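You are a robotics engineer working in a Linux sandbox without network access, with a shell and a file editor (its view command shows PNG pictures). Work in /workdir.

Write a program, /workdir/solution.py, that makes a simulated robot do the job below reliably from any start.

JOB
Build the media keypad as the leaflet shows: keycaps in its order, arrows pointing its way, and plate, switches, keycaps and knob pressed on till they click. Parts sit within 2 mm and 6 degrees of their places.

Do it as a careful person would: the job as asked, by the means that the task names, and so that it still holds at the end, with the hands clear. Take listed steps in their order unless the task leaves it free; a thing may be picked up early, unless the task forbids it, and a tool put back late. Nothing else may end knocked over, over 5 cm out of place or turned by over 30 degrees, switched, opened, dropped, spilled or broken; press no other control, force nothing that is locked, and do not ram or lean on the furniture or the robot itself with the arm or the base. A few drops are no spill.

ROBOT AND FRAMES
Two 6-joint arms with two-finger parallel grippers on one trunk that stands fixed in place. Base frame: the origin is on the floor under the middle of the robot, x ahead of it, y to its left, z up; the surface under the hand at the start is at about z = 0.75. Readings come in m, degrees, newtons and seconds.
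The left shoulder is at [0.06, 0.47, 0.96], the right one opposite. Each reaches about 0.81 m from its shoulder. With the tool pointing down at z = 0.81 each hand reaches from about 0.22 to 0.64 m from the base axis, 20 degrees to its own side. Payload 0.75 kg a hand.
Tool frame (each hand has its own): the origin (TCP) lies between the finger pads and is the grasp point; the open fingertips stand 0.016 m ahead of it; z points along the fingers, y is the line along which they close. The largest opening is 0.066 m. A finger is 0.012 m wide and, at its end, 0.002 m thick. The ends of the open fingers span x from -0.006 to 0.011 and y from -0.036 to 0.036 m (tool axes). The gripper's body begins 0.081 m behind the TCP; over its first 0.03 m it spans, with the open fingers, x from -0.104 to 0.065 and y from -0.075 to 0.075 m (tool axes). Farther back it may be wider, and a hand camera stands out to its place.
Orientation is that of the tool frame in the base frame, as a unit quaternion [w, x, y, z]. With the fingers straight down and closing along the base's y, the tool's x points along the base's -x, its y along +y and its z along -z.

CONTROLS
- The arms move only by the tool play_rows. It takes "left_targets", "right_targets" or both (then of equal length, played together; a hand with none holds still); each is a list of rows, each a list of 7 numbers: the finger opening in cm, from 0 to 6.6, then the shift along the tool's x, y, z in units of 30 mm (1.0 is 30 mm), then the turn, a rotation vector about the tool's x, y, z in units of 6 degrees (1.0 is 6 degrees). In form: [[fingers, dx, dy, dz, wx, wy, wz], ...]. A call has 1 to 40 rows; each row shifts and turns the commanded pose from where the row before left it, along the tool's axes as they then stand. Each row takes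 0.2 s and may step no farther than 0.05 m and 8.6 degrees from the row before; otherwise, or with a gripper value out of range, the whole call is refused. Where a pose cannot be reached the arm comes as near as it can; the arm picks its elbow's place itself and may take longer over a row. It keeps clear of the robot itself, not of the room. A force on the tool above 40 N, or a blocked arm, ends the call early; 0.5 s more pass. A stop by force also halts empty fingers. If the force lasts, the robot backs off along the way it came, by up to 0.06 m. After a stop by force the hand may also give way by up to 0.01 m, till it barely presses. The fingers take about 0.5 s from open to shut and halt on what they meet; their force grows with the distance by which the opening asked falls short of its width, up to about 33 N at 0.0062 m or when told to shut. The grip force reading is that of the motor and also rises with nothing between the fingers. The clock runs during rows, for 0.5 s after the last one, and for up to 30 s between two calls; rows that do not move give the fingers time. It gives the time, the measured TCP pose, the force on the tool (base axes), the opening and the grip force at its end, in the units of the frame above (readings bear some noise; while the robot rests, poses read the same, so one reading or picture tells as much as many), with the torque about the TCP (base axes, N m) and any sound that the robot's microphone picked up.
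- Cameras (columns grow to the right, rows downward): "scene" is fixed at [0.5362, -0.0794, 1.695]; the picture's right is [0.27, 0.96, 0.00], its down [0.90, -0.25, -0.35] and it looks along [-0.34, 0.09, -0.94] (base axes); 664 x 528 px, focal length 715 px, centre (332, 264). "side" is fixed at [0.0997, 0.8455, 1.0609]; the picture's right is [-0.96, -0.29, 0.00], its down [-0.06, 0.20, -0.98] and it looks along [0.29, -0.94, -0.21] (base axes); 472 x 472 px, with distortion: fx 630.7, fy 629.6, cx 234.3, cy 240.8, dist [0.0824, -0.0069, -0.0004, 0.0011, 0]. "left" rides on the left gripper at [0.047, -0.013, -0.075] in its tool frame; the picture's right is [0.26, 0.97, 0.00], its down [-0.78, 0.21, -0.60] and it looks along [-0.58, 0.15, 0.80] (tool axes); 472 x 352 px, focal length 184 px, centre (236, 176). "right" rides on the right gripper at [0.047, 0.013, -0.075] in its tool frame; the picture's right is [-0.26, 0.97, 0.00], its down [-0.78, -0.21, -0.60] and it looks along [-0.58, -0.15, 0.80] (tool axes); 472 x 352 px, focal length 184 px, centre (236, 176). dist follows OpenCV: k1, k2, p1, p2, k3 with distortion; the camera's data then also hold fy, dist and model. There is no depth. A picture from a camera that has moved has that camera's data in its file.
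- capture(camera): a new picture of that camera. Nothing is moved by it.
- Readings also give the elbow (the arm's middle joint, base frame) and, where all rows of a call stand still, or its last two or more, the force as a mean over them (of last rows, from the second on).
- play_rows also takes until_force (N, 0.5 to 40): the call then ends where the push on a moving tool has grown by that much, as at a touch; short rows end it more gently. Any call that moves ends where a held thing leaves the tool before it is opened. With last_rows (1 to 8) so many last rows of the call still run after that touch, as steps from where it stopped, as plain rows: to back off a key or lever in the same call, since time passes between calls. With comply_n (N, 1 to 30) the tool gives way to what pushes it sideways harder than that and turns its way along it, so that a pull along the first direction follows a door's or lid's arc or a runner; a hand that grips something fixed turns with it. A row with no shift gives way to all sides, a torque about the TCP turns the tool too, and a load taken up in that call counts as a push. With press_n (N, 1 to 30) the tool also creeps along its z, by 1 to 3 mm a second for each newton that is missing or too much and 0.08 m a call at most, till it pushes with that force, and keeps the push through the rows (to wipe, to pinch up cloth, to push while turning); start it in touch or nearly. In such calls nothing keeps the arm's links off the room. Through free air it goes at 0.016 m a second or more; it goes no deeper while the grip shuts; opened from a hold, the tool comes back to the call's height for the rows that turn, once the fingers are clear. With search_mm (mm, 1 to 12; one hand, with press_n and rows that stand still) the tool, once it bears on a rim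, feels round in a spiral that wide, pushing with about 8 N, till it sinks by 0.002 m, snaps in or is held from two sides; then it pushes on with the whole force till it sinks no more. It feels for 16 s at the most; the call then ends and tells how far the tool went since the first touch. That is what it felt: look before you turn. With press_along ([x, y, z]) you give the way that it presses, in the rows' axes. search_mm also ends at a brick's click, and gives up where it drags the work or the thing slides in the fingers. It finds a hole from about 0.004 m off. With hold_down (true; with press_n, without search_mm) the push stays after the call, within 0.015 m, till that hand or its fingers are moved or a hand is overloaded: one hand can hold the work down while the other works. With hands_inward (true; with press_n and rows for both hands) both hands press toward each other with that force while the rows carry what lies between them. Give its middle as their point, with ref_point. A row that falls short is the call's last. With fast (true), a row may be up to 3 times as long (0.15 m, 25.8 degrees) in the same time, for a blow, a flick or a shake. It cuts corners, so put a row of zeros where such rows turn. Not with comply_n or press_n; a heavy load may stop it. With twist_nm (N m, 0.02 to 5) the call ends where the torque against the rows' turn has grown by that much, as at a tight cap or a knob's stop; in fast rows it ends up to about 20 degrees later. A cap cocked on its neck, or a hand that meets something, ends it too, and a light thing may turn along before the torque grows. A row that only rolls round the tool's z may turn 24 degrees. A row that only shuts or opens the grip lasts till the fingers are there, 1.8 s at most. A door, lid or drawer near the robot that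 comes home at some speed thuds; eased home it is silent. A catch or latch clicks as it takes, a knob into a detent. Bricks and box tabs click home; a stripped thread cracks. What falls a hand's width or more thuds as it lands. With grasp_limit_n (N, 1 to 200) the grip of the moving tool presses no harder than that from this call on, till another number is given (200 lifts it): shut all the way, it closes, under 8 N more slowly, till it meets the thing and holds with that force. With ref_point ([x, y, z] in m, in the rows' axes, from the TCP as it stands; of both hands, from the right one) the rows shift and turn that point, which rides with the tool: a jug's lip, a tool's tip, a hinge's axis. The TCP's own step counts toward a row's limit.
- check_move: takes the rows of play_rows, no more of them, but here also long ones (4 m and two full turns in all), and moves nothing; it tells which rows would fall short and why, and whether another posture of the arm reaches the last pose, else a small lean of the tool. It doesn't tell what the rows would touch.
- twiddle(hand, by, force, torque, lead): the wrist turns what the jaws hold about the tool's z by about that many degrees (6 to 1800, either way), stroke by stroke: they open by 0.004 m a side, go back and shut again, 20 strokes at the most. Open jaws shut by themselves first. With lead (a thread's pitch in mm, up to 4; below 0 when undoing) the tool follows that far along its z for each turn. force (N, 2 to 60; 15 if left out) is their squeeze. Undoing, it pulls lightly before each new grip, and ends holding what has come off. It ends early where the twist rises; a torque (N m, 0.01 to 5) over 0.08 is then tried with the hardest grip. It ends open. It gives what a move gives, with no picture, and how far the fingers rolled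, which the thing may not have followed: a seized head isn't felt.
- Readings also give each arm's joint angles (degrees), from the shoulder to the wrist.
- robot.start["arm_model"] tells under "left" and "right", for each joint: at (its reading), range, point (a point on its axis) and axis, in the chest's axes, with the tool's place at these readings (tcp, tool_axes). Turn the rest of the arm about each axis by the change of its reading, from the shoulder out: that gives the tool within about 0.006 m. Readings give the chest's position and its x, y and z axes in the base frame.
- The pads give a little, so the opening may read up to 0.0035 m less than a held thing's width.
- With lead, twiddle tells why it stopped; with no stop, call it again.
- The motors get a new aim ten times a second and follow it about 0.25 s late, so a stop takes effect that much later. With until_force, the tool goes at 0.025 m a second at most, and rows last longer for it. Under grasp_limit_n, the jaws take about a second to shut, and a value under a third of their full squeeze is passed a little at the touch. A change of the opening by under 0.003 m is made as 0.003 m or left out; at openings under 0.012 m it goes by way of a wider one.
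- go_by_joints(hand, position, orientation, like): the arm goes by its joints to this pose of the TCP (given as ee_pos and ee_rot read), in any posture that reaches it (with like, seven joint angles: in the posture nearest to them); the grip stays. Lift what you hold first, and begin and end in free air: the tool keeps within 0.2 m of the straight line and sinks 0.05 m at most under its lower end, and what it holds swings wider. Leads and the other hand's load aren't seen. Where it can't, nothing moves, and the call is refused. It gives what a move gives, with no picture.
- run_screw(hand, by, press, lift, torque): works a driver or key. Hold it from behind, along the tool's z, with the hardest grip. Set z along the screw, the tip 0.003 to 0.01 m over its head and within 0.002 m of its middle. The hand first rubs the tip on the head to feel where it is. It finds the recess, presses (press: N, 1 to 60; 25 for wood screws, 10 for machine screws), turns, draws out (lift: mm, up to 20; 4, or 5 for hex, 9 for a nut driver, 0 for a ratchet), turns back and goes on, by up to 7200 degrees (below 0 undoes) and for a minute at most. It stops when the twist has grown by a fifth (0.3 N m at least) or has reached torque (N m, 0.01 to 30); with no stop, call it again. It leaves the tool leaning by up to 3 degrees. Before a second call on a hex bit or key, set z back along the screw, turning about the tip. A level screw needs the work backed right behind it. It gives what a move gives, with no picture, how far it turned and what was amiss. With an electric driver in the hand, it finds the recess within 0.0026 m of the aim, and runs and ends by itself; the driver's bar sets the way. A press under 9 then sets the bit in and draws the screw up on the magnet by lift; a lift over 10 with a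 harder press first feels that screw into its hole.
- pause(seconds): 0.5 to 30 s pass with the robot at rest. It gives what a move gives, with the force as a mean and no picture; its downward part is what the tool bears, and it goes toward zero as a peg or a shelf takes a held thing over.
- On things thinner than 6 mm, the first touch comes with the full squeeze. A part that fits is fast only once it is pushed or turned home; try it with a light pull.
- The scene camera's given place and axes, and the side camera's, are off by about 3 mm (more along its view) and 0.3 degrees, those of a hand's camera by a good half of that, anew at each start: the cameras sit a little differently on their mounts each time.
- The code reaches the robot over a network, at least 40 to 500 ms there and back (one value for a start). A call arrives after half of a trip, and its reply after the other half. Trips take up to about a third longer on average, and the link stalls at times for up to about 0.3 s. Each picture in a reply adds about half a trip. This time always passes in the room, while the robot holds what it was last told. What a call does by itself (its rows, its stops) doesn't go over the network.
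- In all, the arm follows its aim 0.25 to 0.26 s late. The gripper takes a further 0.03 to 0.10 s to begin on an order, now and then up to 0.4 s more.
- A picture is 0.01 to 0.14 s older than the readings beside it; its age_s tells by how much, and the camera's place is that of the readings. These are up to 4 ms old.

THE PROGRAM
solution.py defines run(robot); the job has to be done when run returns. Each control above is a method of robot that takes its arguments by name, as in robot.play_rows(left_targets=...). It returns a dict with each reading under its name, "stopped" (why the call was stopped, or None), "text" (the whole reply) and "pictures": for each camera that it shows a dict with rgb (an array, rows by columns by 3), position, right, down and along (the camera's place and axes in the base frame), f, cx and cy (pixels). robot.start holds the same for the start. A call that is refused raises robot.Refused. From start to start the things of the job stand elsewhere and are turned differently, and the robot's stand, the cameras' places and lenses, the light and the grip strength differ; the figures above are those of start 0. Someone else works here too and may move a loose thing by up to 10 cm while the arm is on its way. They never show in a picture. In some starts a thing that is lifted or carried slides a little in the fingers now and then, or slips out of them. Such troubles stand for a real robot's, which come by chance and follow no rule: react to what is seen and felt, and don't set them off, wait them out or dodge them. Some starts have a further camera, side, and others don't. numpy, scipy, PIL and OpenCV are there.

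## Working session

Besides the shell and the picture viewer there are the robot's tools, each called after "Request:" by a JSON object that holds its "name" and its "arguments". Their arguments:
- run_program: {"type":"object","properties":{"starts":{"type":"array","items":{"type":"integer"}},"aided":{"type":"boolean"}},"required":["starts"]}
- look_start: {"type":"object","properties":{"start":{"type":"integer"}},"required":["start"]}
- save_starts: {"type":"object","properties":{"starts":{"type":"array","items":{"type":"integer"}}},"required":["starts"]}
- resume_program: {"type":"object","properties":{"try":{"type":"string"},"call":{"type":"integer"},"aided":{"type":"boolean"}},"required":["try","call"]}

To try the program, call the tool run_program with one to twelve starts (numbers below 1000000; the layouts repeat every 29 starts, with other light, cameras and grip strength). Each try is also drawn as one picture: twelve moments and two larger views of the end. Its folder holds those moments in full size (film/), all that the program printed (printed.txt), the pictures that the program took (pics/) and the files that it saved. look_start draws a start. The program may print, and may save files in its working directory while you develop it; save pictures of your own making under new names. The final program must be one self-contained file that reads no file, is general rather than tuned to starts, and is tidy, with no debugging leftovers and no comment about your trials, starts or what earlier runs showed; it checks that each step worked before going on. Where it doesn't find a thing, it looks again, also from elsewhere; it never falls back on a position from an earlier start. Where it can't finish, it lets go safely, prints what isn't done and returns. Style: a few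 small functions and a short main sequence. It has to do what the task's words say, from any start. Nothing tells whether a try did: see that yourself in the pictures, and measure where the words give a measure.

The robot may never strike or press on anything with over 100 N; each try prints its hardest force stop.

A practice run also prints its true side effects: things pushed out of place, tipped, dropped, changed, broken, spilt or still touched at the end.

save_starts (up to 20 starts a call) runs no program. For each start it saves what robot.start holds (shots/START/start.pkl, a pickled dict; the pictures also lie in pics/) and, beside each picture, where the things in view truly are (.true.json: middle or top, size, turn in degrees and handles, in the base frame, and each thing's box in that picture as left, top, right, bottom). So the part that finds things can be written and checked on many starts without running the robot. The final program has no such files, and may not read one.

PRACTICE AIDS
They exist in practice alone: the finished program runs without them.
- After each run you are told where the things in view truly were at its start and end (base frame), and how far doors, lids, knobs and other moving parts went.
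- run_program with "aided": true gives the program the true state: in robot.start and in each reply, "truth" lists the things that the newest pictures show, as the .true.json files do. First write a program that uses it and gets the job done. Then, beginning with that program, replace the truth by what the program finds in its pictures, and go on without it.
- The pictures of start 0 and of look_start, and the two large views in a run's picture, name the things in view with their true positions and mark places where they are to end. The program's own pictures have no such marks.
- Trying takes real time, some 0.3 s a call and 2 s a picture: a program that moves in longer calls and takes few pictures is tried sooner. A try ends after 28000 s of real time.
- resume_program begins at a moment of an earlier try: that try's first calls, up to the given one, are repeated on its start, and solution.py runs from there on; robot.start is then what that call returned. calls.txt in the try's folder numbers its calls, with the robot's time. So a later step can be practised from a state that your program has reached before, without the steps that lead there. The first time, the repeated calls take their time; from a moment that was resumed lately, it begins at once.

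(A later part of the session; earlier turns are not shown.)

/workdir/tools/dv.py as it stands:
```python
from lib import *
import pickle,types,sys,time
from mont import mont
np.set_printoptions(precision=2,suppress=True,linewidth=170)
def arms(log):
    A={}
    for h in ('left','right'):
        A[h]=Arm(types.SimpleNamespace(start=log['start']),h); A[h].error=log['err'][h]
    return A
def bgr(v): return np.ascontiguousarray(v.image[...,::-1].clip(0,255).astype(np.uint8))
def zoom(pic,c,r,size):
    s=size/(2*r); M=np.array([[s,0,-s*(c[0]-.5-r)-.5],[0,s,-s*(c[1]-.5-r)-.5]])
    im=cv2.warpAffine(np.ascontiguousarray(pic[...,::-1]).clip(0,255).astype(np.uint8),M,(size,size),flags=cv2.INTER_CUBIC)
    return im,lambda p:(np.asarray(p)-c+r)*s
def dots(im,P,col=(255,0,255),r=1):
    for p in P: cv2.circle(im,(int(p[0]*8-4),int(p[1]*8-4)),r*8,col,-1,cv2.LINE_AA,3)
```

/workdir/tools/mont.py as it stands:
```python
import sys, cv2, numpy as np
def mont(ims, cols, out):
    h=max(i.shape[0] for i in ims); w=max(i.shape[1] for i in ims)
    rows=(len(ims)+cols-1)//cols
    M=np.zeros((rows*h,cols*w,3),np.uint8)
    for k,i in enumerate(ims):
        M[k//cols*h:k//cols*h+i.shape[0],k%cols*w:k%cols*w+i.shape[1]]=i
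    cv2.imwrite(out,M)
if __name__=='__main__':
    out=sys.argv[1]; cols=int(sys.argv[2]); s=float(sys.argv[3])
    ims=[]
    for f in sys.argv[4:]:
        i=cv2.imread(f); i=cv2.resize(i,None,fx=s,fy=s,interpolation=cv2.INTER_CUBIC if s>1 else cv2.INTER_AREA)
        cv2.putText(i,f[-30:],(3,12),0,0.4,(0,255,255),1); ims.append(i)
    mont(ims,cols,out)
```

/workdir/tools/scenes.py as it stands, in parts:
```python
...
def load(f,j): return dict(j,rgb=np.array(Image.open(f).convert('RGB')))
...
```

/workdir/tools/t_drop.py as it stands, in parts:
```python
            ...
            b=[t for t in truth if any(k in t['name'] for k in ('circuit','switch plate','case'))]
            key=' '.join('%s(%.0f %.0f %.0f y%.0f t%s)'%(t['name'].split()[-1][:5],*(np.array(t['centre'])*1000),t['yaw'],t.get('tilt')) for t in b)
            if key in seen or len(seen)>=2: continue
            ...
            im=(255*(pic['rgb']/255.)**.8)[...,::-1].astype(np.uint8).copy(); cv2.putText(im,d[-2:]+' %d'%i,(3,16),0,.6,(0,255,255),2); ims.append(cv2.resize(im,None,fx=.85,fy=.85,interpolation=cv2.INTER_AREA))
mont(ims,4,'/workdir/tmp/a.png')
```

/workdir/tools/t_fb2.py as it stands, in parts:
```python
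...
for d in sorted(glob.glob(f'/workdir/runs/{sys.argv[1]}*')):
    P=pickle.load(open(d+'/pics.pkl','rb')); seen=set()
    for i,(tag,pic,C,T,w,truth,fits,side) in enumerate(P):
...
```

Request:
{"name": "run_program", "arguments": {"starts": [58,59,62,64,66,69,71,73,227,236], "aided": true}}

```text
start 58: the program ran to its end; ended at 608 s after 348 calls; force stops 0; side effects: none; picture: runs/050_start58/film.png
truly, at the start (base frame, m): keypad case middle [0.351, 0.094, 0.774], turned 3.0 degrees; keypad circuit board middle [0.385, 0.255, 0.779], turned -90.0 degrees; switch plate middle [0.295, 0.255, 0.771], turned -90.0 degrees; key switch middle [0.256, -0.157, 0.768], turned -98.0 degrees; key switch middle [0.247, 0.016, 0.768], turned 154.0 degrees; key switch middle [0.226, 0.127, 0.757], turned 175.0 degrees; key switch middle [0.223, -0.247, 0.757], turned 48.0 degrees; key switch middle [0.462, -0.039, 0.757], turned 90.0 degrees; keycap middle [0.415, -0.104, 0.765], turned 30.0 degrees; keycap middle [0.416, -0.053, 0.765], turned -170.0 degrees; keycap middle [0.349, -0.014, 0.765], turned 167.0 degrees; keycap middle [0.436, 0.017, 0.765], turned 20.0 degrees; keycap middle [0.229, -0.044, 0.762], turned -109.0 degrees; knurled knob middle [0.309, -0.234, 0.769], turned -143.0 degrees; project board middle [0.34, 0.06, 0.759], turned -90.0 degrees; leaflet middle [0.568, 0.06, 0.883], turned -90.0 degrees
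truly, at the end (base frame, m): keypad case middle [0.351, 0.093, 0.774], turned 3.0 degrees; keypad circuit board middle [0.351, 0.094, 0.79], turned -177.0 degrees; switch plate middle [0.351, 0.093, 0.784], turned -177.0 degrees; key switch middle [0.256, -0.157, 0.768], turned -98.0 degrees; key switch middle [0.247, 0.016, 0.768], turned 154.0 degrees; key switch middle [0.226, 0.127, 0.757], turned 175.0 degrees; key switch middle [0.223, -0.247, 0.757], turned 48.0 degrees; key switch middle [0.462, -0.039, 0.757], turned 90.0 degrees; keycap middle [0.415, -0.104, 0.765], turned 30.0 degrees; keycap middle [0.416, -0.053, 0.765], turned -170.0 degrees; keycap middle [0.349, -0.014, 0.765], turned 167.0 degrees; keycap middle [0.436, 0.017, 0.765], turned 20.0 degrees; keycap middle [0.214, -0.037, 0.754], turned -106.0 degrees; knurled knob middle [0.309, -0.234, 0.769], turned -143.0 degrees; project board middle [0.34, 0.06, 0.759], turned -90.0 degrees; leaflet middle [0.568, 0.06, 0.883], turned -90.0 degrees
#62 dropped circuit board
#154 dropped plate
#177 the plate is not in the left hand as it should be
#201 the plate is not in the left hand as it should be
#239 the circuit board is no longer where it was
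GAVE UP done
end #348

start 59: the program ran to its end; ended at 312 s after 183 calls; force stops 0; side effects: none; picture: runs/050_start59/film.png
truly, at the start (base frame, m): keypad case middle [0.3, 0.072, 0.774], turned -148.0 degrees; keypad circuit board middle [0.386, 0.24, 0.779], turned -89.0 degrees; switch plate middle [0.296, 0.238, 0.771], turned -89.0 degrees; key switch middle [0.407, 0.004, 0.768], turned 7.0 degrees; key switch middle [0.221, -0.102, 0.757], turned -63.0 degrees; key switch middle [0.213, -0.15, 0.757], turned 74.0 degrees; key switch middle [0.338, -0.176, 0.768], turned -44.0 degrees; key switch middle [0.219, -0.195, 0.757], turned 7.0 degrees; keycap middle [0.372, -0.232, 0.765], turned -52.0 degrees; keycap middle [0.28, -0.238, 0.765], turned 123.0 degrees; keycap middle [0.363, -0.08, 0.765], turned 19.0 degrees; keycap middle [0.386, -0.176, 0.765], turned 87.0 degrees; keycap middle [0.43, -0.065, 0.765], turned -160.0 degrees; knurled knob middle [0.36, -0.023, 0.769], turned 42.0 degrees; project board middle [0.345, 0.044, 0.759], turned -89.0 degrees; leaflet middle [0.568, 0.06, 0.883], turned -90.0 degrees
truly, at the end (base frame, m): keypad case middle [0.3, 0.072, 0.774], turned -148.0 degrees; keypad circuit board middle [0.303, 0.077, 0.796], turned -148.0 degrees; switch plate middle [0.294, 0.109, 0.775], turned -148.0 degrees; key switch middle [0.407, 0.003, 0.768], turned 7.0 degrees; key switch middle [0.221, -0.102, 0.757], turned -63.0 degrees; key switch middle [0.213, -0.15, 0.757], turned 74.0 degrees; key switch middle [0.338, -0.176, 0.768], turned -44.0 degrees; key switch middle [0.219, -0.195, 0.757], turned 7.0 degrees; keycap middle [0.372, -0.232, 0.765], turned -52.0 degrees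; keycap middle [0.28, -0.238, 0.765], turned 123.0 degrees; keycap middle [0.363, -0.081, 0.765], turned 19.0 degrees; keycap middle [0.386, -0.176, 0.765], turned 87.0 degrees; keycap middle [0.43, -0.065, 0.765], turned -160.0 degrees; knurled knob middle [0.36, -0.024, 0.769], turned 42.0 degrees; screw tray middle [0.575, 0.35, 0.756], turned -94.0 degrees; steel parts dish middle [0.381, 0.459, 0.771], turned 7.0 degrees
#61 dropped circuit board
#145 dropped plate
#169 the plate is not in the left hand as it should be
IndexError: index 125 is out of bounds for axis 1 with size 125
end #183

start 62: the program ran to its end; ended at 68 s after 32 calls; force stops 8, the hardest at 58 N; side effects: none; picture: runs/050_start62/film.png
truly, at the start (base frame, m): keypad case middle [0.408, 0.062, 0.774], turned 32.0 degrees; keypad circuit board middle [0.425, 0.269, 0.779], turned -88.0 degrees; switch plate middle [0.335, 0.265, 0.771], turned -88.0 degrees; key switch middle [0.289, -0.067, 0.768], turned 174.0 degrees; key switch middle [0.312, -0.191, 0.768], turned 168.0 degrees; key switch middle [0.481, -0.1, 0.768], turned 12.0 degrees; key switch middle [0.49, -0.211, 0.768], turned -9.0 degrees; key switch middle [0.498, -0.143, 0.768], turned -90.0 degrees; keycap middle [0.435, -0.038, 0.765], turned 72.0 degrees; keycap middle [0.376, -0.053, 0.765], turned -61.0 degrees; keycap middle [0.417, -0.102, 0.765], turned 46.0 degrees; keycap middle [0.443, -0.247, 0.754], turned 8.0 degrees; keycap middle [0.492, -0.061, 0.765], turned 30.0 degrees; knurled knob middle [0.37, -0.243, 0.76], turned 1.0 degrees; project board middle [0.387, 0.072, 0.759], turned -88.0 degrees; leaflet middle [0.618, 0.06, 0.883], turned -90.0 degrees
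truly, at the end (base frame, m): keypad case middle [0.408, 0.062, 0.774], turned 32.0 degrees; keypad circuit board middle [0.425, 0.269, 0.779], turned -88.0 degrees; switch plate middle [0.335, 0.265, 0.771], turned -88.0 degrees; key switch middle [0.289, -0.067, 0.768], turned 174.0 degrees; key switch middle [0.312, -0.191, 0.768], turned 168.0 degrees; key switch middle [0.481, -0.1, 0.768], turned 12.0 degrees; key switch middle [0.49, -0.211, 0.768], turned -9.0 degrees; key switch middle [0.498, -0.143, 0.768], turned -90.0 degrees; keycap middle [0.435, -0.038, 0.765], turned 72.0 degrees; keycap middle [0.376, -0.053, 0.765], turned -61.0 degrees; keycap middle [0.417, -0.102, 0.765], turned 46.0 degrees; keycap middle [0.443, -0.247, 0.754], turned 8.0 degrees; keycap middle [0.492, -0.061, 0.765], turned 30.0 degrees; knurled knob middle [0.37, -0.243, 0.76], turned 1.0 degrees; ruler middle [0.311, 0.572, 0.751], turned -93.0 degrees; steel parts dish middle [0.43, 0.46, 0.771], turned 0.0 degrees
#4 the right arm was stopped: stopped (right hand): the force on the tool passed its limit at 58 N (the readings are from after the stop); the commanded pose is now the measured one
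#8 the right arm was stopped: stopped (right hand): the force on the tool passed its limit at 56 N (the readings are from after the stop); the commanded pose is now the measured one
#12 the right arm was stopped: stopped (right hand): the force on the tool passed its limit at 56 N (the readings are from after the stop); the commanded pose is now the measured one
#16 the right arm was stopped: stopped (right hand): the force on the tool passed its limit at 56 N (the readings are from after the stop); the commanded pose is now the measured one
#20 the right arm was stopped: stopped (right hand): the force on the tool passed its limit at 55 N (the readings are from after the stop); the commanded pose is now the measured one
#24 the right arm was stopped: stopped (right hand): the force on the tool passed its limit at 54 N (the readings are from after the stop); the commanded pose is now the measured one
#28 the right arm was stopped: stopped (right hand): the force on the tool passed its limit at 56 N (the readings are from after the stop); the commanded pose is now the measured one
#32 the right arm was stopped: stopped (right hand): the force on the tool passed its limit at 56 N (the readings are from after the stop); the commanded pose is now the measured one
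Stopped, as the right arm was stopped: stopped (right hand): the force on the tool passed its limit at 56 N (the readings are from after the stop); the commanded pose is now the measured one. Not done: finding the parts, the circuit board, the plate, switch 1, switch 2, switch 3, switch 4, switch 5, the blue keycap, the green keycap, the yellow keycap, the white keycap, the red keycap, the knob
end #32

start 64: the program ran to its end; ended at 128 s after 76 calls; force stops 0; side effects: none; picture: runs/050_start64/film.png
truly, at the start (base frame, m): keypad case middle [0.361, 0.129, 0.774], turned 174.0 degrees; keypad circuit board middle [0.385, 0.255, 0.779], turned -90.0 degrees; switch plate middle [0.295, 0.255, 0.771], turned -90.0 degrees; key switch middle [0.238, -0.094, 0.768], turned -22.0 degrees; key switch middle [0.213, -0.158, 0.757], turned -7.0 degrees; key switch middle [0.239, 0.018, 0.768], turned -154.0 degrees; key switch middle [0.437, -0.187, 0.768], turned -46.0 degrees; key switch middle [0.262, -0.198, 0.768], turned -73.0 degrees; keycap middle [0.387, -0.221, 0.765], turned 140.0 degrees; keycap middle [0.442, -0.065, 0.765], turned 162.0 degrees; keycap middle [0.311, -0.091, 0.765], turned 66.0 degrees; keycap middle [0.303, 0.027, 0.765], turned 156.0 degrees; keycap middle [0.344, 0.029, 0.765], turned -78.0 degrees; knurled knob middle [0.407, -0.044, 0.769], turned 93.0 degrees; project board middle [0.34, 0.06, 0.759], turned -90.0 degrees; leaflet middle [0.568, 0.06, 0.883], turned -90.0 degrees
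truly, at the end (base frame, m): keypad case middle [0.361, 0.129, 0.774], turned 174.0 degrees; keypad circuit board middle [0.365, 0.163, 0.78], turned 174.0 degrees; switch plate middle [0.295, 0.255, 0.771], turned -90.0 degrees; key switch middle [0.238, -0.094, 0.768], turned -22.0 degrees; key switch middle [0.213, -0.158, 0.757], turned -7.0 degrees; key switch middle [0.239, 0.018, 0.768], turned -154.0 degrees; key switch middle [0.437, -0.187, 0.768], turned -46.0 degrees; key switch middle [0.262, -0.198, 0.768], turned -73.0 degrees; keycap middle [0.387, -0.221, 0.765], turned 140.0 degrees; keycap middle [0.442, -0.065, 0.765], turned 162.0 degrees; keycap middle [0.311, -0.091, 0.765], turned 66.0 degrees; keycap middle [0.303, 0.027, 0.765], turned 156.0 degrees; keycap middle [0.344, 0.029, 0.765], turned -78.0 degrees; knurled knob middle [0.407, -0.044, 0.769], turned 93.0 degrees; steel parts dish middle [0.373, 0.449, 0.771], turned 1.0 degrees; screw tray middle [0.575, 0.35, 0.756], turned -94.0 degrees
#62 dropped circuit board
IndexError: index 126 is out of bounds for axis 1 with size 125
end #76

start 66: the program ran to its end; ended at 584 s after 289 calls; force stops 6, the hardest at 44 N; side effects: none; picture: runs/050_start66/film.png
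truly, at the start (base frame, m): keypad case middle [0.306, 0.196, 0.774], turned -162.0 degrees; keypad circuit board middle [0.375, 0.35, 0.779], turned -90.0 degrees; switch plate middle [0.285, 0.351, 0.771], turned -90.0 degrees; key switch middle [0.406, 0.105, 0.768], turned -66.0 degrees; key switch middle [0.237, 0.072, 0.768], turned 155.0 degrees; key switch middle [0.323, 0.123, 0.768], turned -108.0 degrees; key switch middle [0.36, -0.121, 0.768], turned -45.0 degrees; key switch middle [0.43, -0.055, 0.768], turned -45.0 degrees; keycap middle [0.359, 0.053, 0.765], turned 158.0 degrees; keycap middle [0.228, -0.092, 0.765], turned -178.0 degrees; keycap middle [0.37, -0.006, 0.765], turned 89.0 degrees; keycap middle [0.411, 0.042, 0.765], turned 180.0 degrees; keycap middle [0.272, 0.126, 0.765], turned 83.0 degrees; knurled knob middle [0.265, -0.136, 0.769], turned 34.0 degrees; project board middle [0.329, 0.156, 0.759], turned -90.0 degrees; leaflet middle [0.568, 0.16, 0.883], turned -90.0 degrees
truly, at the end (base frame, m): keypad case middle [0.306, 0.195, 0.774], turned -162.0 degrees; keypad circuit board middle [0.307, 0.231, 0.78], turned 18.0 degrees; switch plate middle [0.284, 0.352, 0.771], turned 89.0 degrees; key switch middle [0.406, 0.105, 0.768], turned -66.0 degrees; key switch middle [0.237, 0.072, 0.768], turned 155.0 degrees; key switch middle [0.324, 0.122, 0.768], turned -108.0 degrees; key switch middle [0.36, -0.121, 0.768], turned -45.0 degrees; key switch middle [0.431, -0.055, 0.768], turned -45.0 degrees; keycap middle [0.359, 0.053, 0.765], turned 158.0 degrees; keycap middle [0.228, -0.092, 0.765], turned -178.0 degrees; keycap middle [0.37, -0.006, 0.765], turned 89.0 degrees; keycap middle [0.411, 0.042, 0.765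], turned 180.0 degrees; keycap middle [0.273, 0.126, 0.765], turned 83.0 degrees; knurled knob middle [0.265, -0.136, 0.769], turned 34.0 degrees; project board middle [0.329, 0.155, 0.759], turned -90.0 degrees; leaflet middle [0.568, 0.16, 0.883], turned -90.0 degrees
#97 dropped plate
#125 the left arm was stopped: stopped in row 1 (left hand): the force on the tool passed its limit at 41 N (the readings are from after the stop); the commanded pose is now the measured one
#152 the left arm was stopped: stopped in row 1 (left hand): the force on the tool passed its limit at 40 N (the readings are from after the stop); the commanded pose is now the measured one
#178 the left arm was stopped: stopped in row 1 (left hand): the force on the tool passed its limit at 40 N (the readings are from after the stop); the commanded pose is now the measured one
#204 the left arm was stopped: stopped in row 1 (left hand): the force on the tool passed its limit at 43 N (the readings are from after the stop); the commanded pose is now the measured one
#230 the left arm was stopped: stopped in row 1 (left hand): the force on the tool passed its limit at 44 N (the readings are from after the stop); the commanded pose is now the measured one
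#269 the left arm was stopped: stopped in row 1 (left hand): the force on the tool passed its limit at 40 N (the readings are from after the stop); the commanded pose is now the measured one
#289 the circuit board is no longer where it was
Stopped, as the circuit board is no longer where it was. Not done: the plate, switch 1, switch 2, switch 3, switch 4, switch 5, the blue keycap, the green keycap, the yellow keycap, the white keycap, the red keycap, the knob
GAVE UP enough
end #289

start 69: the program ran to its end; ended at 298 s after 158 calls; force stops 0; side effects: none; picture: runs/050_start69/film.png
truly, at the start (base frame, m): keypad case middle [0.395, 0.11, 0.774], turned -90.0 degrees; keypad circuit board middle [0.385, 0.305, 0.779], turned -90.0 degrees; switch plate middle [0.295, 0.305, 0.771], turned -90.0 degrees; key switch middle [0.381, 0.001, 0.768], turned 171.0 degrees; key switch middle [0.345, -0.117, 0.768], turned -145.0 degrees; key switch middle [0.376, -0.158, 0.768], turned 86.0 degrees; key switch middle [0.237, -0.083, 0.768], turned 12.0 degrees; key switch middle [0.28, -0.198, 0.758], turned 12.0 degrees; keycap middle [0.307, 0.051, 0.765], turned -9.0 degrees; keycap middle [0.443, 0.02, 0.765], turned 129.0 degrees; keycap middle [0.461, 0.087, 0.754], turned -179.0 degrees; keycap middle [0.243, 0.072, 0.765], turned -136.0 degrees; keycap middle [0.328, -0.174, 0.765], turned 126.0 degrees; knurled knob middle [0.433, -0.101, 0.769], turned -124.0 degrees; project board middle [0.34, 0.11, 0.759], turned -90.0 degrees; leaflet middle [0.568, 0.11, 0.883], turned -90.0 degrees
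truly, at the end (base frame, m): keypad case middle [0.395, 0.11, 0.774], turned -90.0 degrees; keypad circuit board middle [0.393, 0.11, 0.793], turned 88.0 degrees; switch plate middle [0.293, 0.305, 0.771], turned 90.0 degrees; key switch middle [0.381, 0.001, 0.768], turned 171.0 degrees; key switch middle [0.345, -0.117, 0.768], turned -145.0 degrees; key switch middle [0.376, -0.158, 0.768], turned 86.0 degrees; key switch middle [0.237, -0.083, 0.768], turned 12.0 degrees; key switch middle [0.28, -0.198, 0.758], turned 12.0 degrees; keycap middle [0.307, 0.051, 0.765], turned -9.0 degrees; keycap middle [0.443, 0.02, 0.765], turned 129.0 degrees; keycap middle [0.461, 0.087, 0.754], turned -179.0 degrees; keycap middle [0.243, 0.072, 0.765], turned -136.0 degrees; keycap middle [0.328, -0.174, 0.765], turned 126.0 degrees; knurled knob middle [0.433, -0.101, 0.769], turned -124.0 degrees; steel parts dish middle [0.371, 0.501, 0.771], turned -1.0 degrees; screw tray middle [0.575, 0.4, 0.756], turned -94.0 degrees
#90 dropped plate
#127 the circuit board is no longer where it was
#136 the left arm was stopped: stopped (left hand): the arm was blocked (hand on the robot's body); the commanded pose is now the measured one
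#145 the left arm was stopped: stopped (left hand): the arm was blocked (hand on the robot's body); the commanded pose is now the measured one
IndexError: index 125 is out of bounds for axis 1 with size 125
end #158

start 71: the program ran to its end; ended at 503 s after 330 calls; force stops 0; side effects: none; picture: runs/050_start71/film.png
truly, at the start (base frame, m): keypad case middle [0.391, 0.101, 0.774], turned -7.0 degrees; keypad circuit board middle [0.435, 0.255, 0.779], turned -90.0 degrees; switch plate middle [0.345, 0.255, 0.771], turned -90.0 degrees; key switch middle [0.411, -0.063, 0.768], turned -60.0 degrees; key switch middle [0.313, -0.076, 0.769], turned -88.0 degrees; key switch middle [0.44, -0.194, 0.768], turned 46.0 degrees; key switch middle [0.362, -0.022, 0.768], turned -172.0 degrees; key switch middle [0.304, -0.152, 0.768], turned 115.0 degrees; keycap middle [0.414, -0.24, 0.762], turned -156.0 degrees; keycap middle [0.295, -0.02, 0.765], turned 36.0 degrees; keycap middle [0.387, -0.172, 0.765], turned 69.0 degrees; keycap middle [0.3, -0.109, 0.765], turned 105.0 degrees; keycap middle [0.292, -0.205, 0.765], turned -72.0 degrees; knurled knob middle [0.347, -0.213, 0.769], turned 106.0 degrees; project board middle [0.39, 0.06, 0.759], turned -90.0 degrees; leaflet middle [0.618, 0.06, 0.883], turned -90.0 degrees
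truly, at the end (base frame, m): keypad case middle [0.391, 0.101, 0.774], turned -7.0 degrees; keypad circuit board middle [0.391, 0.101, 0.79], turned 173.0 degrees; switch plate middle [0.391, 0.101, 0.784], turned 173.0 degrees; key switch middle [0.411, -0.063, 0.768], turned -60.0 degrees; key switch middle [0.313, -0.076, 0.769], turned -88.0 degrees; key switch middle [0.44, -0.194, 0.768], turned 46.0 degrees; key switch middle [0.362, -0.022, 0.768], turned -172.0 degrees; key switch middle [0.304, -0.152, 0.768], turned 115.0 degrees; keycap middle [0.415, -0.241, 0.762], turned -157.0 degrees; keycap middle [0.295, -0.02, 0.765], turned 36.0 degrees; keycap middle [0.387, -0.172, 0.765], turned 69.0 degrees; keycap middle [0.3, -0.109, 0.765], turned 105.0 degrees; keycap middle [0.292, -0.205, 0.765], turned -72.0 degrees; knurled knob middle [0.347, -0.213, 0.769], turned 106.0 degrees; project board middle [0.39, 0.06, 0.759], turned -90.0 degrees; leaflet middle [0.618, 0.06, 0.883], turned -90.0 degrees
#62 dropped circuit board
#148 dropped plate
#175 the left arm was stopped: stopped in row 10 (left hand): the held thing left the tool; the commanded pose is now the measured one
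GAVE UP done
end #330

start 73: the program ran to its end; ended at 304 s after 219 calls; force stops 0; side effects: none; picture: runs/050_start73/film.png
truly, at the start (base frame, m): keypad case middle [0.382, 0.248, 0.774], turned 168.0 degrees; keypad circuit board middle [0.435, 0.405, 0.779], turned -90.0 degrees; switch plate middle [0.345, 0.405, 0.771], turned -90.0 degrees; key switch middle [0.304, -0.057, 0.768], turned 123.0 degrees; key switch middle [0.297, 0.087, 0.768], turned -36.0 degrees; key switch middle [0.514, 0.181, 0.757], turned 57.0 degrees; key switch middle [0.358, -0.11, 0.757], turned 10.0 degrees; key switch middle [0.358, 0.017, 0.768], turned -174.0 degrees; keycap middle [0.299, 0.175, 0.765], turned 139.0 degrees; keycap middle [0.491, 0.108, 0.765], turned 97.0 degrees; keycap middle [0.419, 0.118, 0.765], turned -67.0 degrees; keycap middle [0.418, 0.081, 0.765], turned -87.0 degrees; keycap middle [0.432, 0.032, 0.765], turned 171.0 degrees; knurled knob middle [0.461, -0.066, 0.769], turned -177.0 degrees; project board middle [0.39, 0.21, 0.759], turned -90.0 degrees; precision screwdriver middle [0.623, -0.072, 0.756], turned -6.0 degrees
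truly, at the end (base frame, m): keypad case middle [0.382, 0.248, 0.774], turned 168.0 degrees; keypad circuit board middle [0.382, 0.248, 0.79], turned -12.0 degrees; switch plate middle [0.382, 0.248, 0.784], turned -12.0 degrees; key switch middle [0.304, -0.057, 0.768], turned 123.0 degrees; key switch middle [0.297, 0.087, 0.768], turned -36.0 degrees; key switch middle [0.514, 0.181, 0.757], turned 57.0 degrees; key switch middle [0.358, -0.11, 0.757], turned 10.0 degrees; key switch middle [0.358, 0.017, 0.768], turned -174.0 degrees; keycap middle [0.299, 0.175, 0.765], turned 139.0 degrees; keycap middle [0.491, 0.108, 0.765], turned 97.0 degrees; keycap middle [0.419, 0.118, 0.765], turned -67.0 degrees; keycap middle [0.418, 0.081, 0.765], turned -87.0 degrees; keycap middle [0.432, 0.032, 0.765], turned 171.0 degrees; knurled knob middle [0.461, -0.066, 0.769], turned -177.0 degrees; project board middle [0.39, 0.21, 0.759], turned -90.0 degrees; leaflet middle [0.618, 0.21, 0.883], turned -90.0 degrees
#61 dropped circuit board
#141 dropped plate
GAVE UP done
end #219

start 227: the program ran to its end; ended at 161 s after 105 calls; force stops 0; side effects: none; picture: runs/050_start227/film.png
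truly, at the start (base frame, m): keypad case middle [0.439, 0.12, 0.774], turned 12.0 degrees; keypad circuit board middle [0.491, 0.255, 0.779], turned -92.0 degrees; switch plate middle [0.402, 0.258, 0.771], turned -92.0 degrees; key switch middle [0.321, 0.103, 0.758], turned 161.0 degrees; key switch middle [0.421, 0.022, 0.768], turned -138.0 degrees; key switch middle [0.452, -0.153, 0.768], turned 88.0 degrees; key switch middle [0.408, -0.026, 0.768], turned -38.0 degrees; key switch middle [0.349, -0.06, 0.768], turned 107.0 degrees; keycap middle [0.381, 0.038, 0.765], turned -180.0 degrees; keycap middle [0.373, -0.218, 0.765], turned 102.0 degrees; keycap middle [0.404, -0.263, 0.754], turned 55.0 degrees; keycap middle [0.487, -0.134, 0.765], turned 112.0 degrees; keycap middle [0.344, -0.122, 0.765], turned -132.0 degrees; knurled knob middle [0.315, -0.198, 0.76], turned 85.0 degrees; project board middle [0.439, 0.061, 0.759], turned -92.0 degrees; leaflet middle [0.668, 0.06, 0.883], turned -90.0 degrees
truly, at the end (base frame, m): keypad case middle [0.439, 0.119, 0.774], turned 11.0 degrees; keypad circuit board middle [0.439, 0.119, 0.79], turned 11.0 degrees; switch plate middle [0.431, 0.176, 0.778], turned 103.0 degrees; key switch middle [0.321, 0.103, 0.758], turned 161.0 degrees; key switch middle [0.421, 0.022, 0.768], turned -138.0 degrees; key switch middle [0.452, -0.153, 0.768], turned 88.0 degrees; key switch middle [0.408, -0.026, 0.768], turned -38.0 degrees; key switch middle [0.349, -0.06, 0.768], turned 107.0 degrees; keycap middle [0.382, 0.038, 0.765], turned -180.0 degrees; keycap middle [0.373, -0.218, 0.765], turned 102.0 degrees; keycap middle [0.404, -0.263, 0.754], turned 55.0 degrees; keycap middle [0.487, -0.134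, 0.765], turned 112.0 degrees; keycap middle [0.344, -0.122, 0.765], turned -132.0 degrees; knurled knob middle [0.315, -0.198, 0.76], turned 85.0 degrees; screw tray middle [0.675, 0.35, 0.756], turned -94.0 degrees; small battery middle [0.629, 0.438, 0.759], turned -78.0 degrees
#91 dropped plate
IndexError: index 126 is out of bounds for axis 1 with size 125
end #105

start 236: the program ran to its end; ended at 162 s after 103 calls; force stops 0; side effects: none; picture: runs/050_start236/film.png
truly, at the start (base frame, m): keypad case middle [0.408, 0.062, 0.774], turned 32.0 degrees; keypad circuit board middle [0.425, 0.269, 0.779], turned -88.0 degrees; switch plate middle [0.335, 0.265, 0.771], turned -88.0 degrees; key switch middle [0.289, -0.067, 0.768], turned 174.0 degrees; key switch middle [0.312, -0.191, 0.768], turned 168.0 degrees; key switch middle [0.481, -0.1, 0.768], turned 12.0 degrees; key switch middle [0.49, -0.211, 0.768], turned -9.0 degrees; key switch middle [0.498, -0.144, 0.768], turned -90.0 degrees; keycap middle [0.435, -0.038, 0.765], turned 72.0 degrees; keycap middle [0.376, -0.053, 0.765], turned -61.0 degrees; keycap middle [0.417, -0.102, 0.765], turned 46.0 degrees; keycap middle [0.443, -0.247, 0.754], turned 8.0 degrees; keycap middle [0.492, -0.061, 0.765], turned 30.0 degrees; knurled knob middle [0.37, -0.243, 0.76], turned 1.0 degrees; project board middle [0.387, 0.072, 0.759], turned -88.0 degrees; leaflet middle [0.618, 0.06, 0.883], turned -90.0 degrees
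truly, at the end (base frame, m): keypad case middle [0.408, 0.062, 0.774], turned 32.0 degrees; keypad circuit board middle [0.408, 0.062, 0.79], turned -148.0 degrees; switch plate middle [0.398, 0.098, 0.775], turned -148.0 degrees; key switch middle [0.289, -0.067, 0.768], turned 174.0 degrees; key switch middle [0.312, -0.191, 0.768], turned 168.0 degrees; key switch middle [0.481, -0.1, 0.768], turned 12.0 degrees; key switch middle [0.49, -0.211, 0.768], turned -9.0 degrees; key switch middle [0.498, -0.144, 0.768], turned -90.0 degrees; keycap middle [0.435, -0.038, 0.765], turned 72.0 degrees; keycap middle [0.376, -0.053, 0.765], turned -61.0 degrees; keycap middle [0.417, -0.102, 0.765], turned 46.0 degrees; keycap middle [0.443, -0.247, 0.754], turned 8.0 degrees; keycap middle [0.492, -0.061, 0.765], turned 30.0 degrees; knurled knob middle [0.37, -0.243, 0.76], turned 1.0 degrees; ruler middle [0.311, 0.572, 0.751], turned -93.0 degrees; steel parts dish middle [0.43, 0.46, 0.771], turned 0.0 degrees
#95 dropped plate
IndexError: index 125 is out of bounds for axis 1 with size 125
end #103
```

View /workdir/runs/050_start62/film.png

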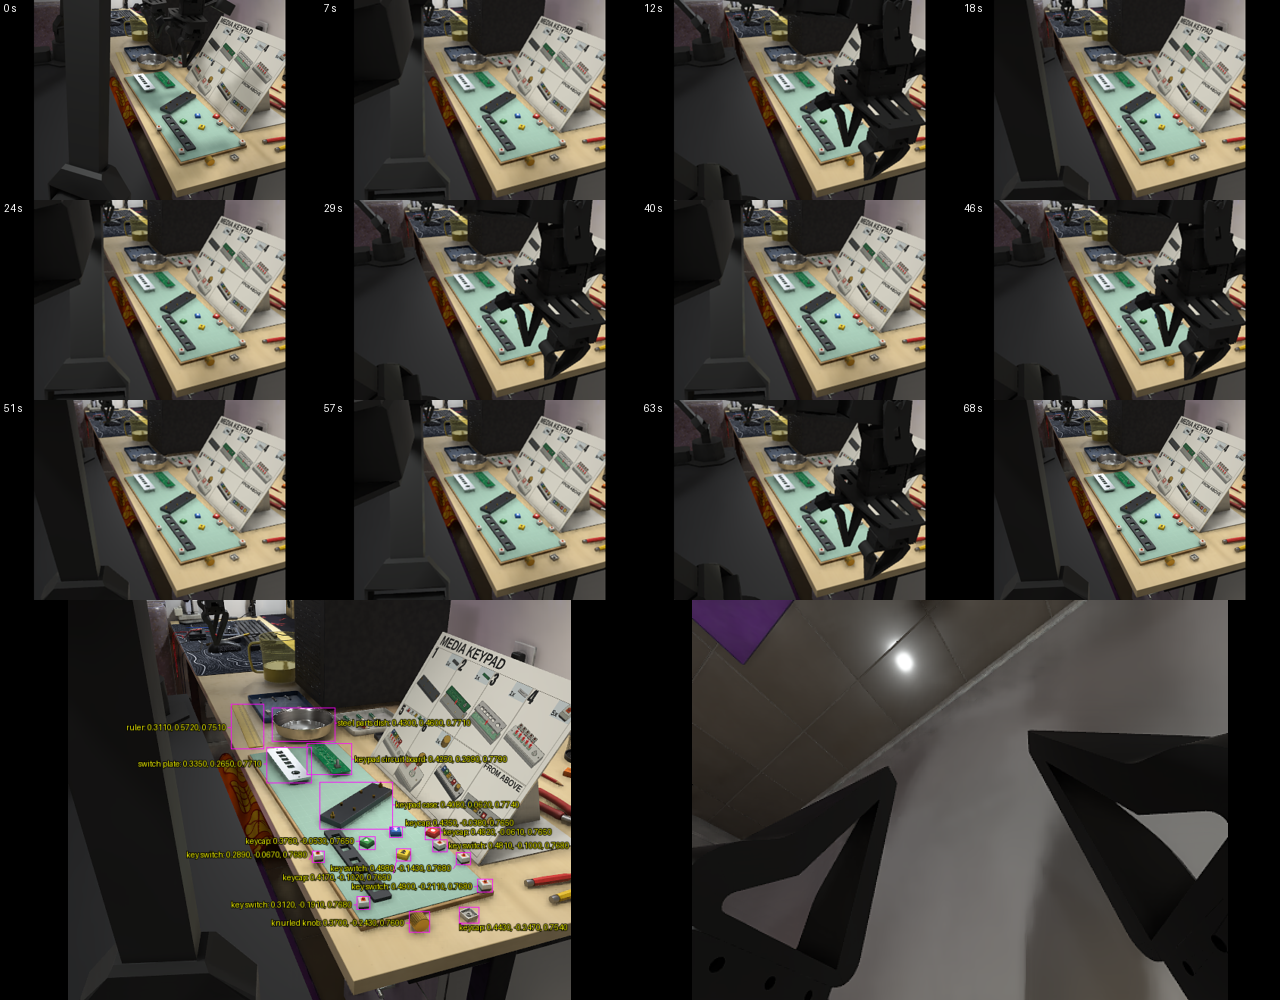

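```bash
cd /workdir && head -8 runs/050_start62/calls.txt | cut -c1-250; for s in 58 59 66 69 71; do echo "== $s"; grep -v -E "survey|< \[|free_hands|recover|push|< lower|> lower|measure_big #|put_on_pins|back_on" runs/050_start$s/out.txt | sed -n '/DROPPED plate/,$p' | cut -c1-100 | sed -n 3,20p; done
```

```text
1 2.0 s go_by_joints
2 3.8 s go_by_joints
3 6.7 s go_by_joints
4 8.5 s go_by_joints
5 9.3 s go_by_joints
6 12.2 s go_by_joints
7 15.1 s go_by_joints
8 17.0 s go_by_joints
== 58
  > find_big #157 t252  plate
 > fit_plate #168 t282 
   > take_big #168 t282  plate
     measure_big pic19 q0.88 [0.7 -0.1 0.1 0.0 0.1 0.2]
     measure_big pic19 q0.74 [-6.8 0.1 0.1 -0.0 0.1 0.1]
    settle 1 [0.5 -0.3 0.6 0.1 0.3 -0.5]
    slide [-0.7 0.3 -6.0 0.3 -0.1 0.4] F [-9.4 16.3 20.1]
    width 0.0
    TROUBLE the plate is not in the left hand as it should be
  > find_big #180 t300  plate
 > fit_plate #191 t330 
   > take_big #191 t330  plate
     measure_big pic23 q0.87 [0.6 -0.1 0.5 0.1 0.1 -0.1]
     measure_big pic23 q0.72 [-6.7 0.1 0.5 -0.0 0.0 -0.1]
    settle 2 [-0.2 -0.3 0.2 -0.2 0.0 0.0]
    slide [-0.6 0.1 -5.5 -0.0 -0.1 0.1] F [-11.6  15.9  14.4]
    width 0.0
    TROUBLE the plate is not in the left hand as it should be
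== 59
  > find_big #148 t236  plate
 > fit_plate #159 t265 
   > take_big #159 t265  plate
     measure_big pic18 q0.87 [0.2 0.1 0.1 0.1 0.0 0.1]
     measure_big pic18 q0.74 [-6.3 -0.1 0.0 -0.1 0.1 0.1]
    settle 2 [0.7 -0.5 -0.3 -0.3 0.1 0.3]
    slide [-0.4 -0.3 -6.9 -0.1 0.1 0.3] F [-8.5 12.7 21.4]
    width 0.0
    TROUBLE the plate is not in the left hand as it should be
  > find_big #172 t285  plate
 Traceback (most recent call last):
  File "solution.py", line 1843, in run
    try: globals().get('main', main_)(SPY)
         ~~~~~~~~~~~~~~~~~~~~~~~~~~~~^^^^^
  File "solution.py", line 1734, in run
    attempt(bench, step, arguments)
    ~~~~~~~^^^^^^^^^^^^^^^^^^^^^^^^
  File "solution.py", line 1720, in attempt
== 66
  > find_big #100 t170  plate
 > fit_plate #114 t208 
   > take_big #114 t208  plate
     measure_big pic11 q0.88 [-0.3 -0.1 -0.5 -0.1 0.1 -0.1]
     measure_big pic11 q0.74 [-5.8 0.2 -0.5 0.1 -0.1 -0.1]
    settle 2 [-0.6 -0.4 0.2 0.1 -0.2 0.1]
    slide [-1.2 0.1 -7.6 0.3 -0.3 -0.0] F [-10.9  14.   30.8]
    !! 125 [] stopped in row 1 (left hand): the force on the tool passed its limit at 41 N (the read
    TROUBLE the left arm was stopped: stopped in row 1 (left hand): the force on the tool passed its
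  > find_big #127 t229  plate
 > fit_plate #141 t267 
   > take_big #141 t267  plate
     measure_big pic15 q0.89 [0.0 -0.6 -0.1 -0.1 0.0 -0.2]
     measure_big pic15 q0.75 [-6.1 0.6 -0.1 0.0 0.0 -0.2]
    settle 2 [-0.2 -0.5 1.0 0.3 0.0 -0.3]
    slide [-0.8 0.4 -7.5 0.0 -0.1 -0.3] F [-12.2  15.3  30.5]
    !! 152 [] stopped in row 1 (left hand): the force on the tool passed its limit at 40 N (the read
    TROUBLE the left arm was stopped: stopped in row 1 (left hand): the force on the tool passed its
== 69
  > find_big #93 t144  plate
 > fit_plate #104 t173 
   > take_big #104 t173  plate
     measure_big pic11 q0.82 [0.1 -0.3 1.1 -0.2 0.2 0.0]
     measure_big pic11 q0.67 [-6.3 0.2 1.1 0.2 -0.0 0.1]
    settle 1 [0.1 -0.7 0.0 -0.2 0.2 0.7]
    slide [0.7 -0.8 0.3 0.1 0.2 -0.2] F [-5.5  3.3  3.2]
    width 0.0037
   < take_big [291.9 302.8 769.0 0.0 0.0 90.0]
   > lay_down #114 t188  plate
    lay_down pic12 q0.73 [-0.1 -0.4 -0.7 -0.5 -0.1 0.4]
     settle 2 [0.5 -0.2 -0.5 0.3 0.1 -0.2]
     slide [1.0 1.4 1.0 -0.3 0.6 -0.3] F [-4.   3.1  2.3]
     slide [0.7 0.6 -0.8 -0.2 0.5 -0.2] F [-2.   0.7 10.2]
   measure_big pic13 q0.29 [-0.4 1.2 1.8 -0.1 -0.0 -0.7]
   measure_big pic13 q0.28 [-6.0 -1.4 1.9 0.2 0.4 -0.4]
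   TROUBLE the circuit board is no longer where it was
  > find_big #129 t208  circuit board
== 71
  > find_big #151 t223  plate
 > fit_plate #162 t251 
   > take_big #162 t251  plate
     measure_big pic18 q0.65 [0.1 -0.2 -0.1 0.0 -0.1 -0.1]
     measure_big pic18 q0.54 [-6.2 0.3 -0.1 0.0 0.1 -0.1]
    settle 3 [0.0 -0.7 0.9 0.2 -0.2 -0.1]
    slide [0.7 -1.1 0.3 0.4 0.4 -0.1] F [-2.9  2.3  3. ]
    width 0.0037
   < take_big [345.2 246.2 769.0 0.0 0.0 89.7]
   > lay_down #174 t268  plate
    !! 175 [] stopped in row 10 (left hand): the held thing left the tool; the commanded pose is now
    TROUBLE the left arm was stopped: stopped in row 10 (left hand): the held thing left the tool; t
  > find_big #178 t274  plate
 > fit_plate #189 t302 
   > take_big #189 t302  plate
     measure_big pic22 q0.68 [0.3 -1.0 -0.1 0.4 -0.3 0.1]
     measure_big pic22 q0.53 [-6.4 1.2 -0.3 -0.4 0.2 -0.1]
    settle 5 [-0.2 0.1 -1.1 0.1 0.1 -0.0]
```

```bash
cd /workdir && sed -n '/circuit board is no longer/,$p' runs/050_start69/out.txt | cut -c1-150 | head -14; sed -n 128,137p runs/050_start69/calls.txt | cut -c1-150; cd tools; cat > t_fb3.py <<'E'
from dv import *
import glob
ims=[]
for a in sys.argv[2:]:
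    s,i=a.split(':'); d=glob.glob(f'/workdir/runs/{sys.argv[1]}_start{s}')[0]; P=pickle.load(open(d+'/pics.pkl','rb'))
    I=[k for k,p in enumerate(P) if p[0]=='find_big' or p[0]=='survey' and p[7]!='scene'] if i=='f' else [int(i)]
    for k in I[-2:]:
        tag,pic,C,T,w,truth,fits,side=P[k]
        b=[t for t in truth if any(k in t['name'] for k in ('circuit','switch plate','case'))]
        print(s,k,tag,' '.join('%s(%.0f %.0f %.0f y%.0f t%s)'%(t['name'].split()[-1][:5],*(np.array(t['centre'])*1000),t['yaw'],t.get('tilt')) for t in b))
        im=(255*(pic['rgb']/255.)**.8)[...,::-1].astype(np.uint8).copy(); cv2.putText(im,'%s %d'%(s,k),(3,16),0,.6,(0,255,255),2); ims.append(cv2.resize(im,None,fx=.85,fy=.85,interpolation=cv2.INTER_AREA))
mont(ims,4,'/workdir/tmp/a.png')
E
python3 t_fb3.py 050 59:f 64:f 227:f 236:f 69:f
```

```text
   TROUBLE the circuit board is no longer where it was
 > recover #127 t205 
  > free_hands #127 t205 
  > find_big #129 t208  circuit board
   > survey #129 t208 
   < survey 
   !! 135 ["left hand out of reach, approached as far as the arm can: row 24 (row 24: the arm would meet the robot's body; short by 0.007 m and 0.0 de
   !! 136 [] stopped (left hand): the arm was blocked (hand on the robot's body); the commanded pose is now the measured one [-0.2, 0.7, -0.2]
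   TROUBLE the left arm was stopped: stopped (left hand): the arm was blocked (hand on the robot's body); the commanded pose is now the measured one
 > recover #136 t232 
  > free_hands #136 t232 
  > find_big #138 t235  circuit board
   > survey #138 t235 
   < survey 
128 207.0 s play_rows
129 208.5 s play_rows
130 211.9 s play_rows
131 212.9 s go_by_joints
132 214.0 s play_rows
133 215.0 s go_by_joints
134 215.3 s capture
135 231.1 s play_rows
136 232.1 s go_by_joints
137 233.5 s play_rows
59 20 survey case(300 72 774 y-148 t0) board(303 77 796 y-148 t22) plate(294 109 775 y-148 t30)
59 21 survey case(300 72 774 y-148 t0) board(303 77 796 y-148 t22) plate(294 109 775 y-148 t30)
64 4 survey case(361 129 774 y174 t0) board(365 163 780 y174 t33) plate(295 255 771 y-90 t0)
64 5 survey case(361 129 774 y174 t0) board(365 163 780 y174 t33) plate(295 255 771 y-90 t0)
227 9 survey case(439 119 774 y11 t0) board(439 119 790 y11 t0) plate(431 176 778 y103 t10)
227 10 survey case(439 119 774 y11 t0) board(439 119 790 y11 t0) plate(431 176 778 y103 t10)
69 17 survey case(395 110 774 y-90 t0) board(393 110 793 y88 t3) plate(293 305 771 y90 t0)
69 18 survey case(395 110 774 y-90 t0) board(393 110 793 y88 t3) plate(293 305 771 y90 t0)
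```

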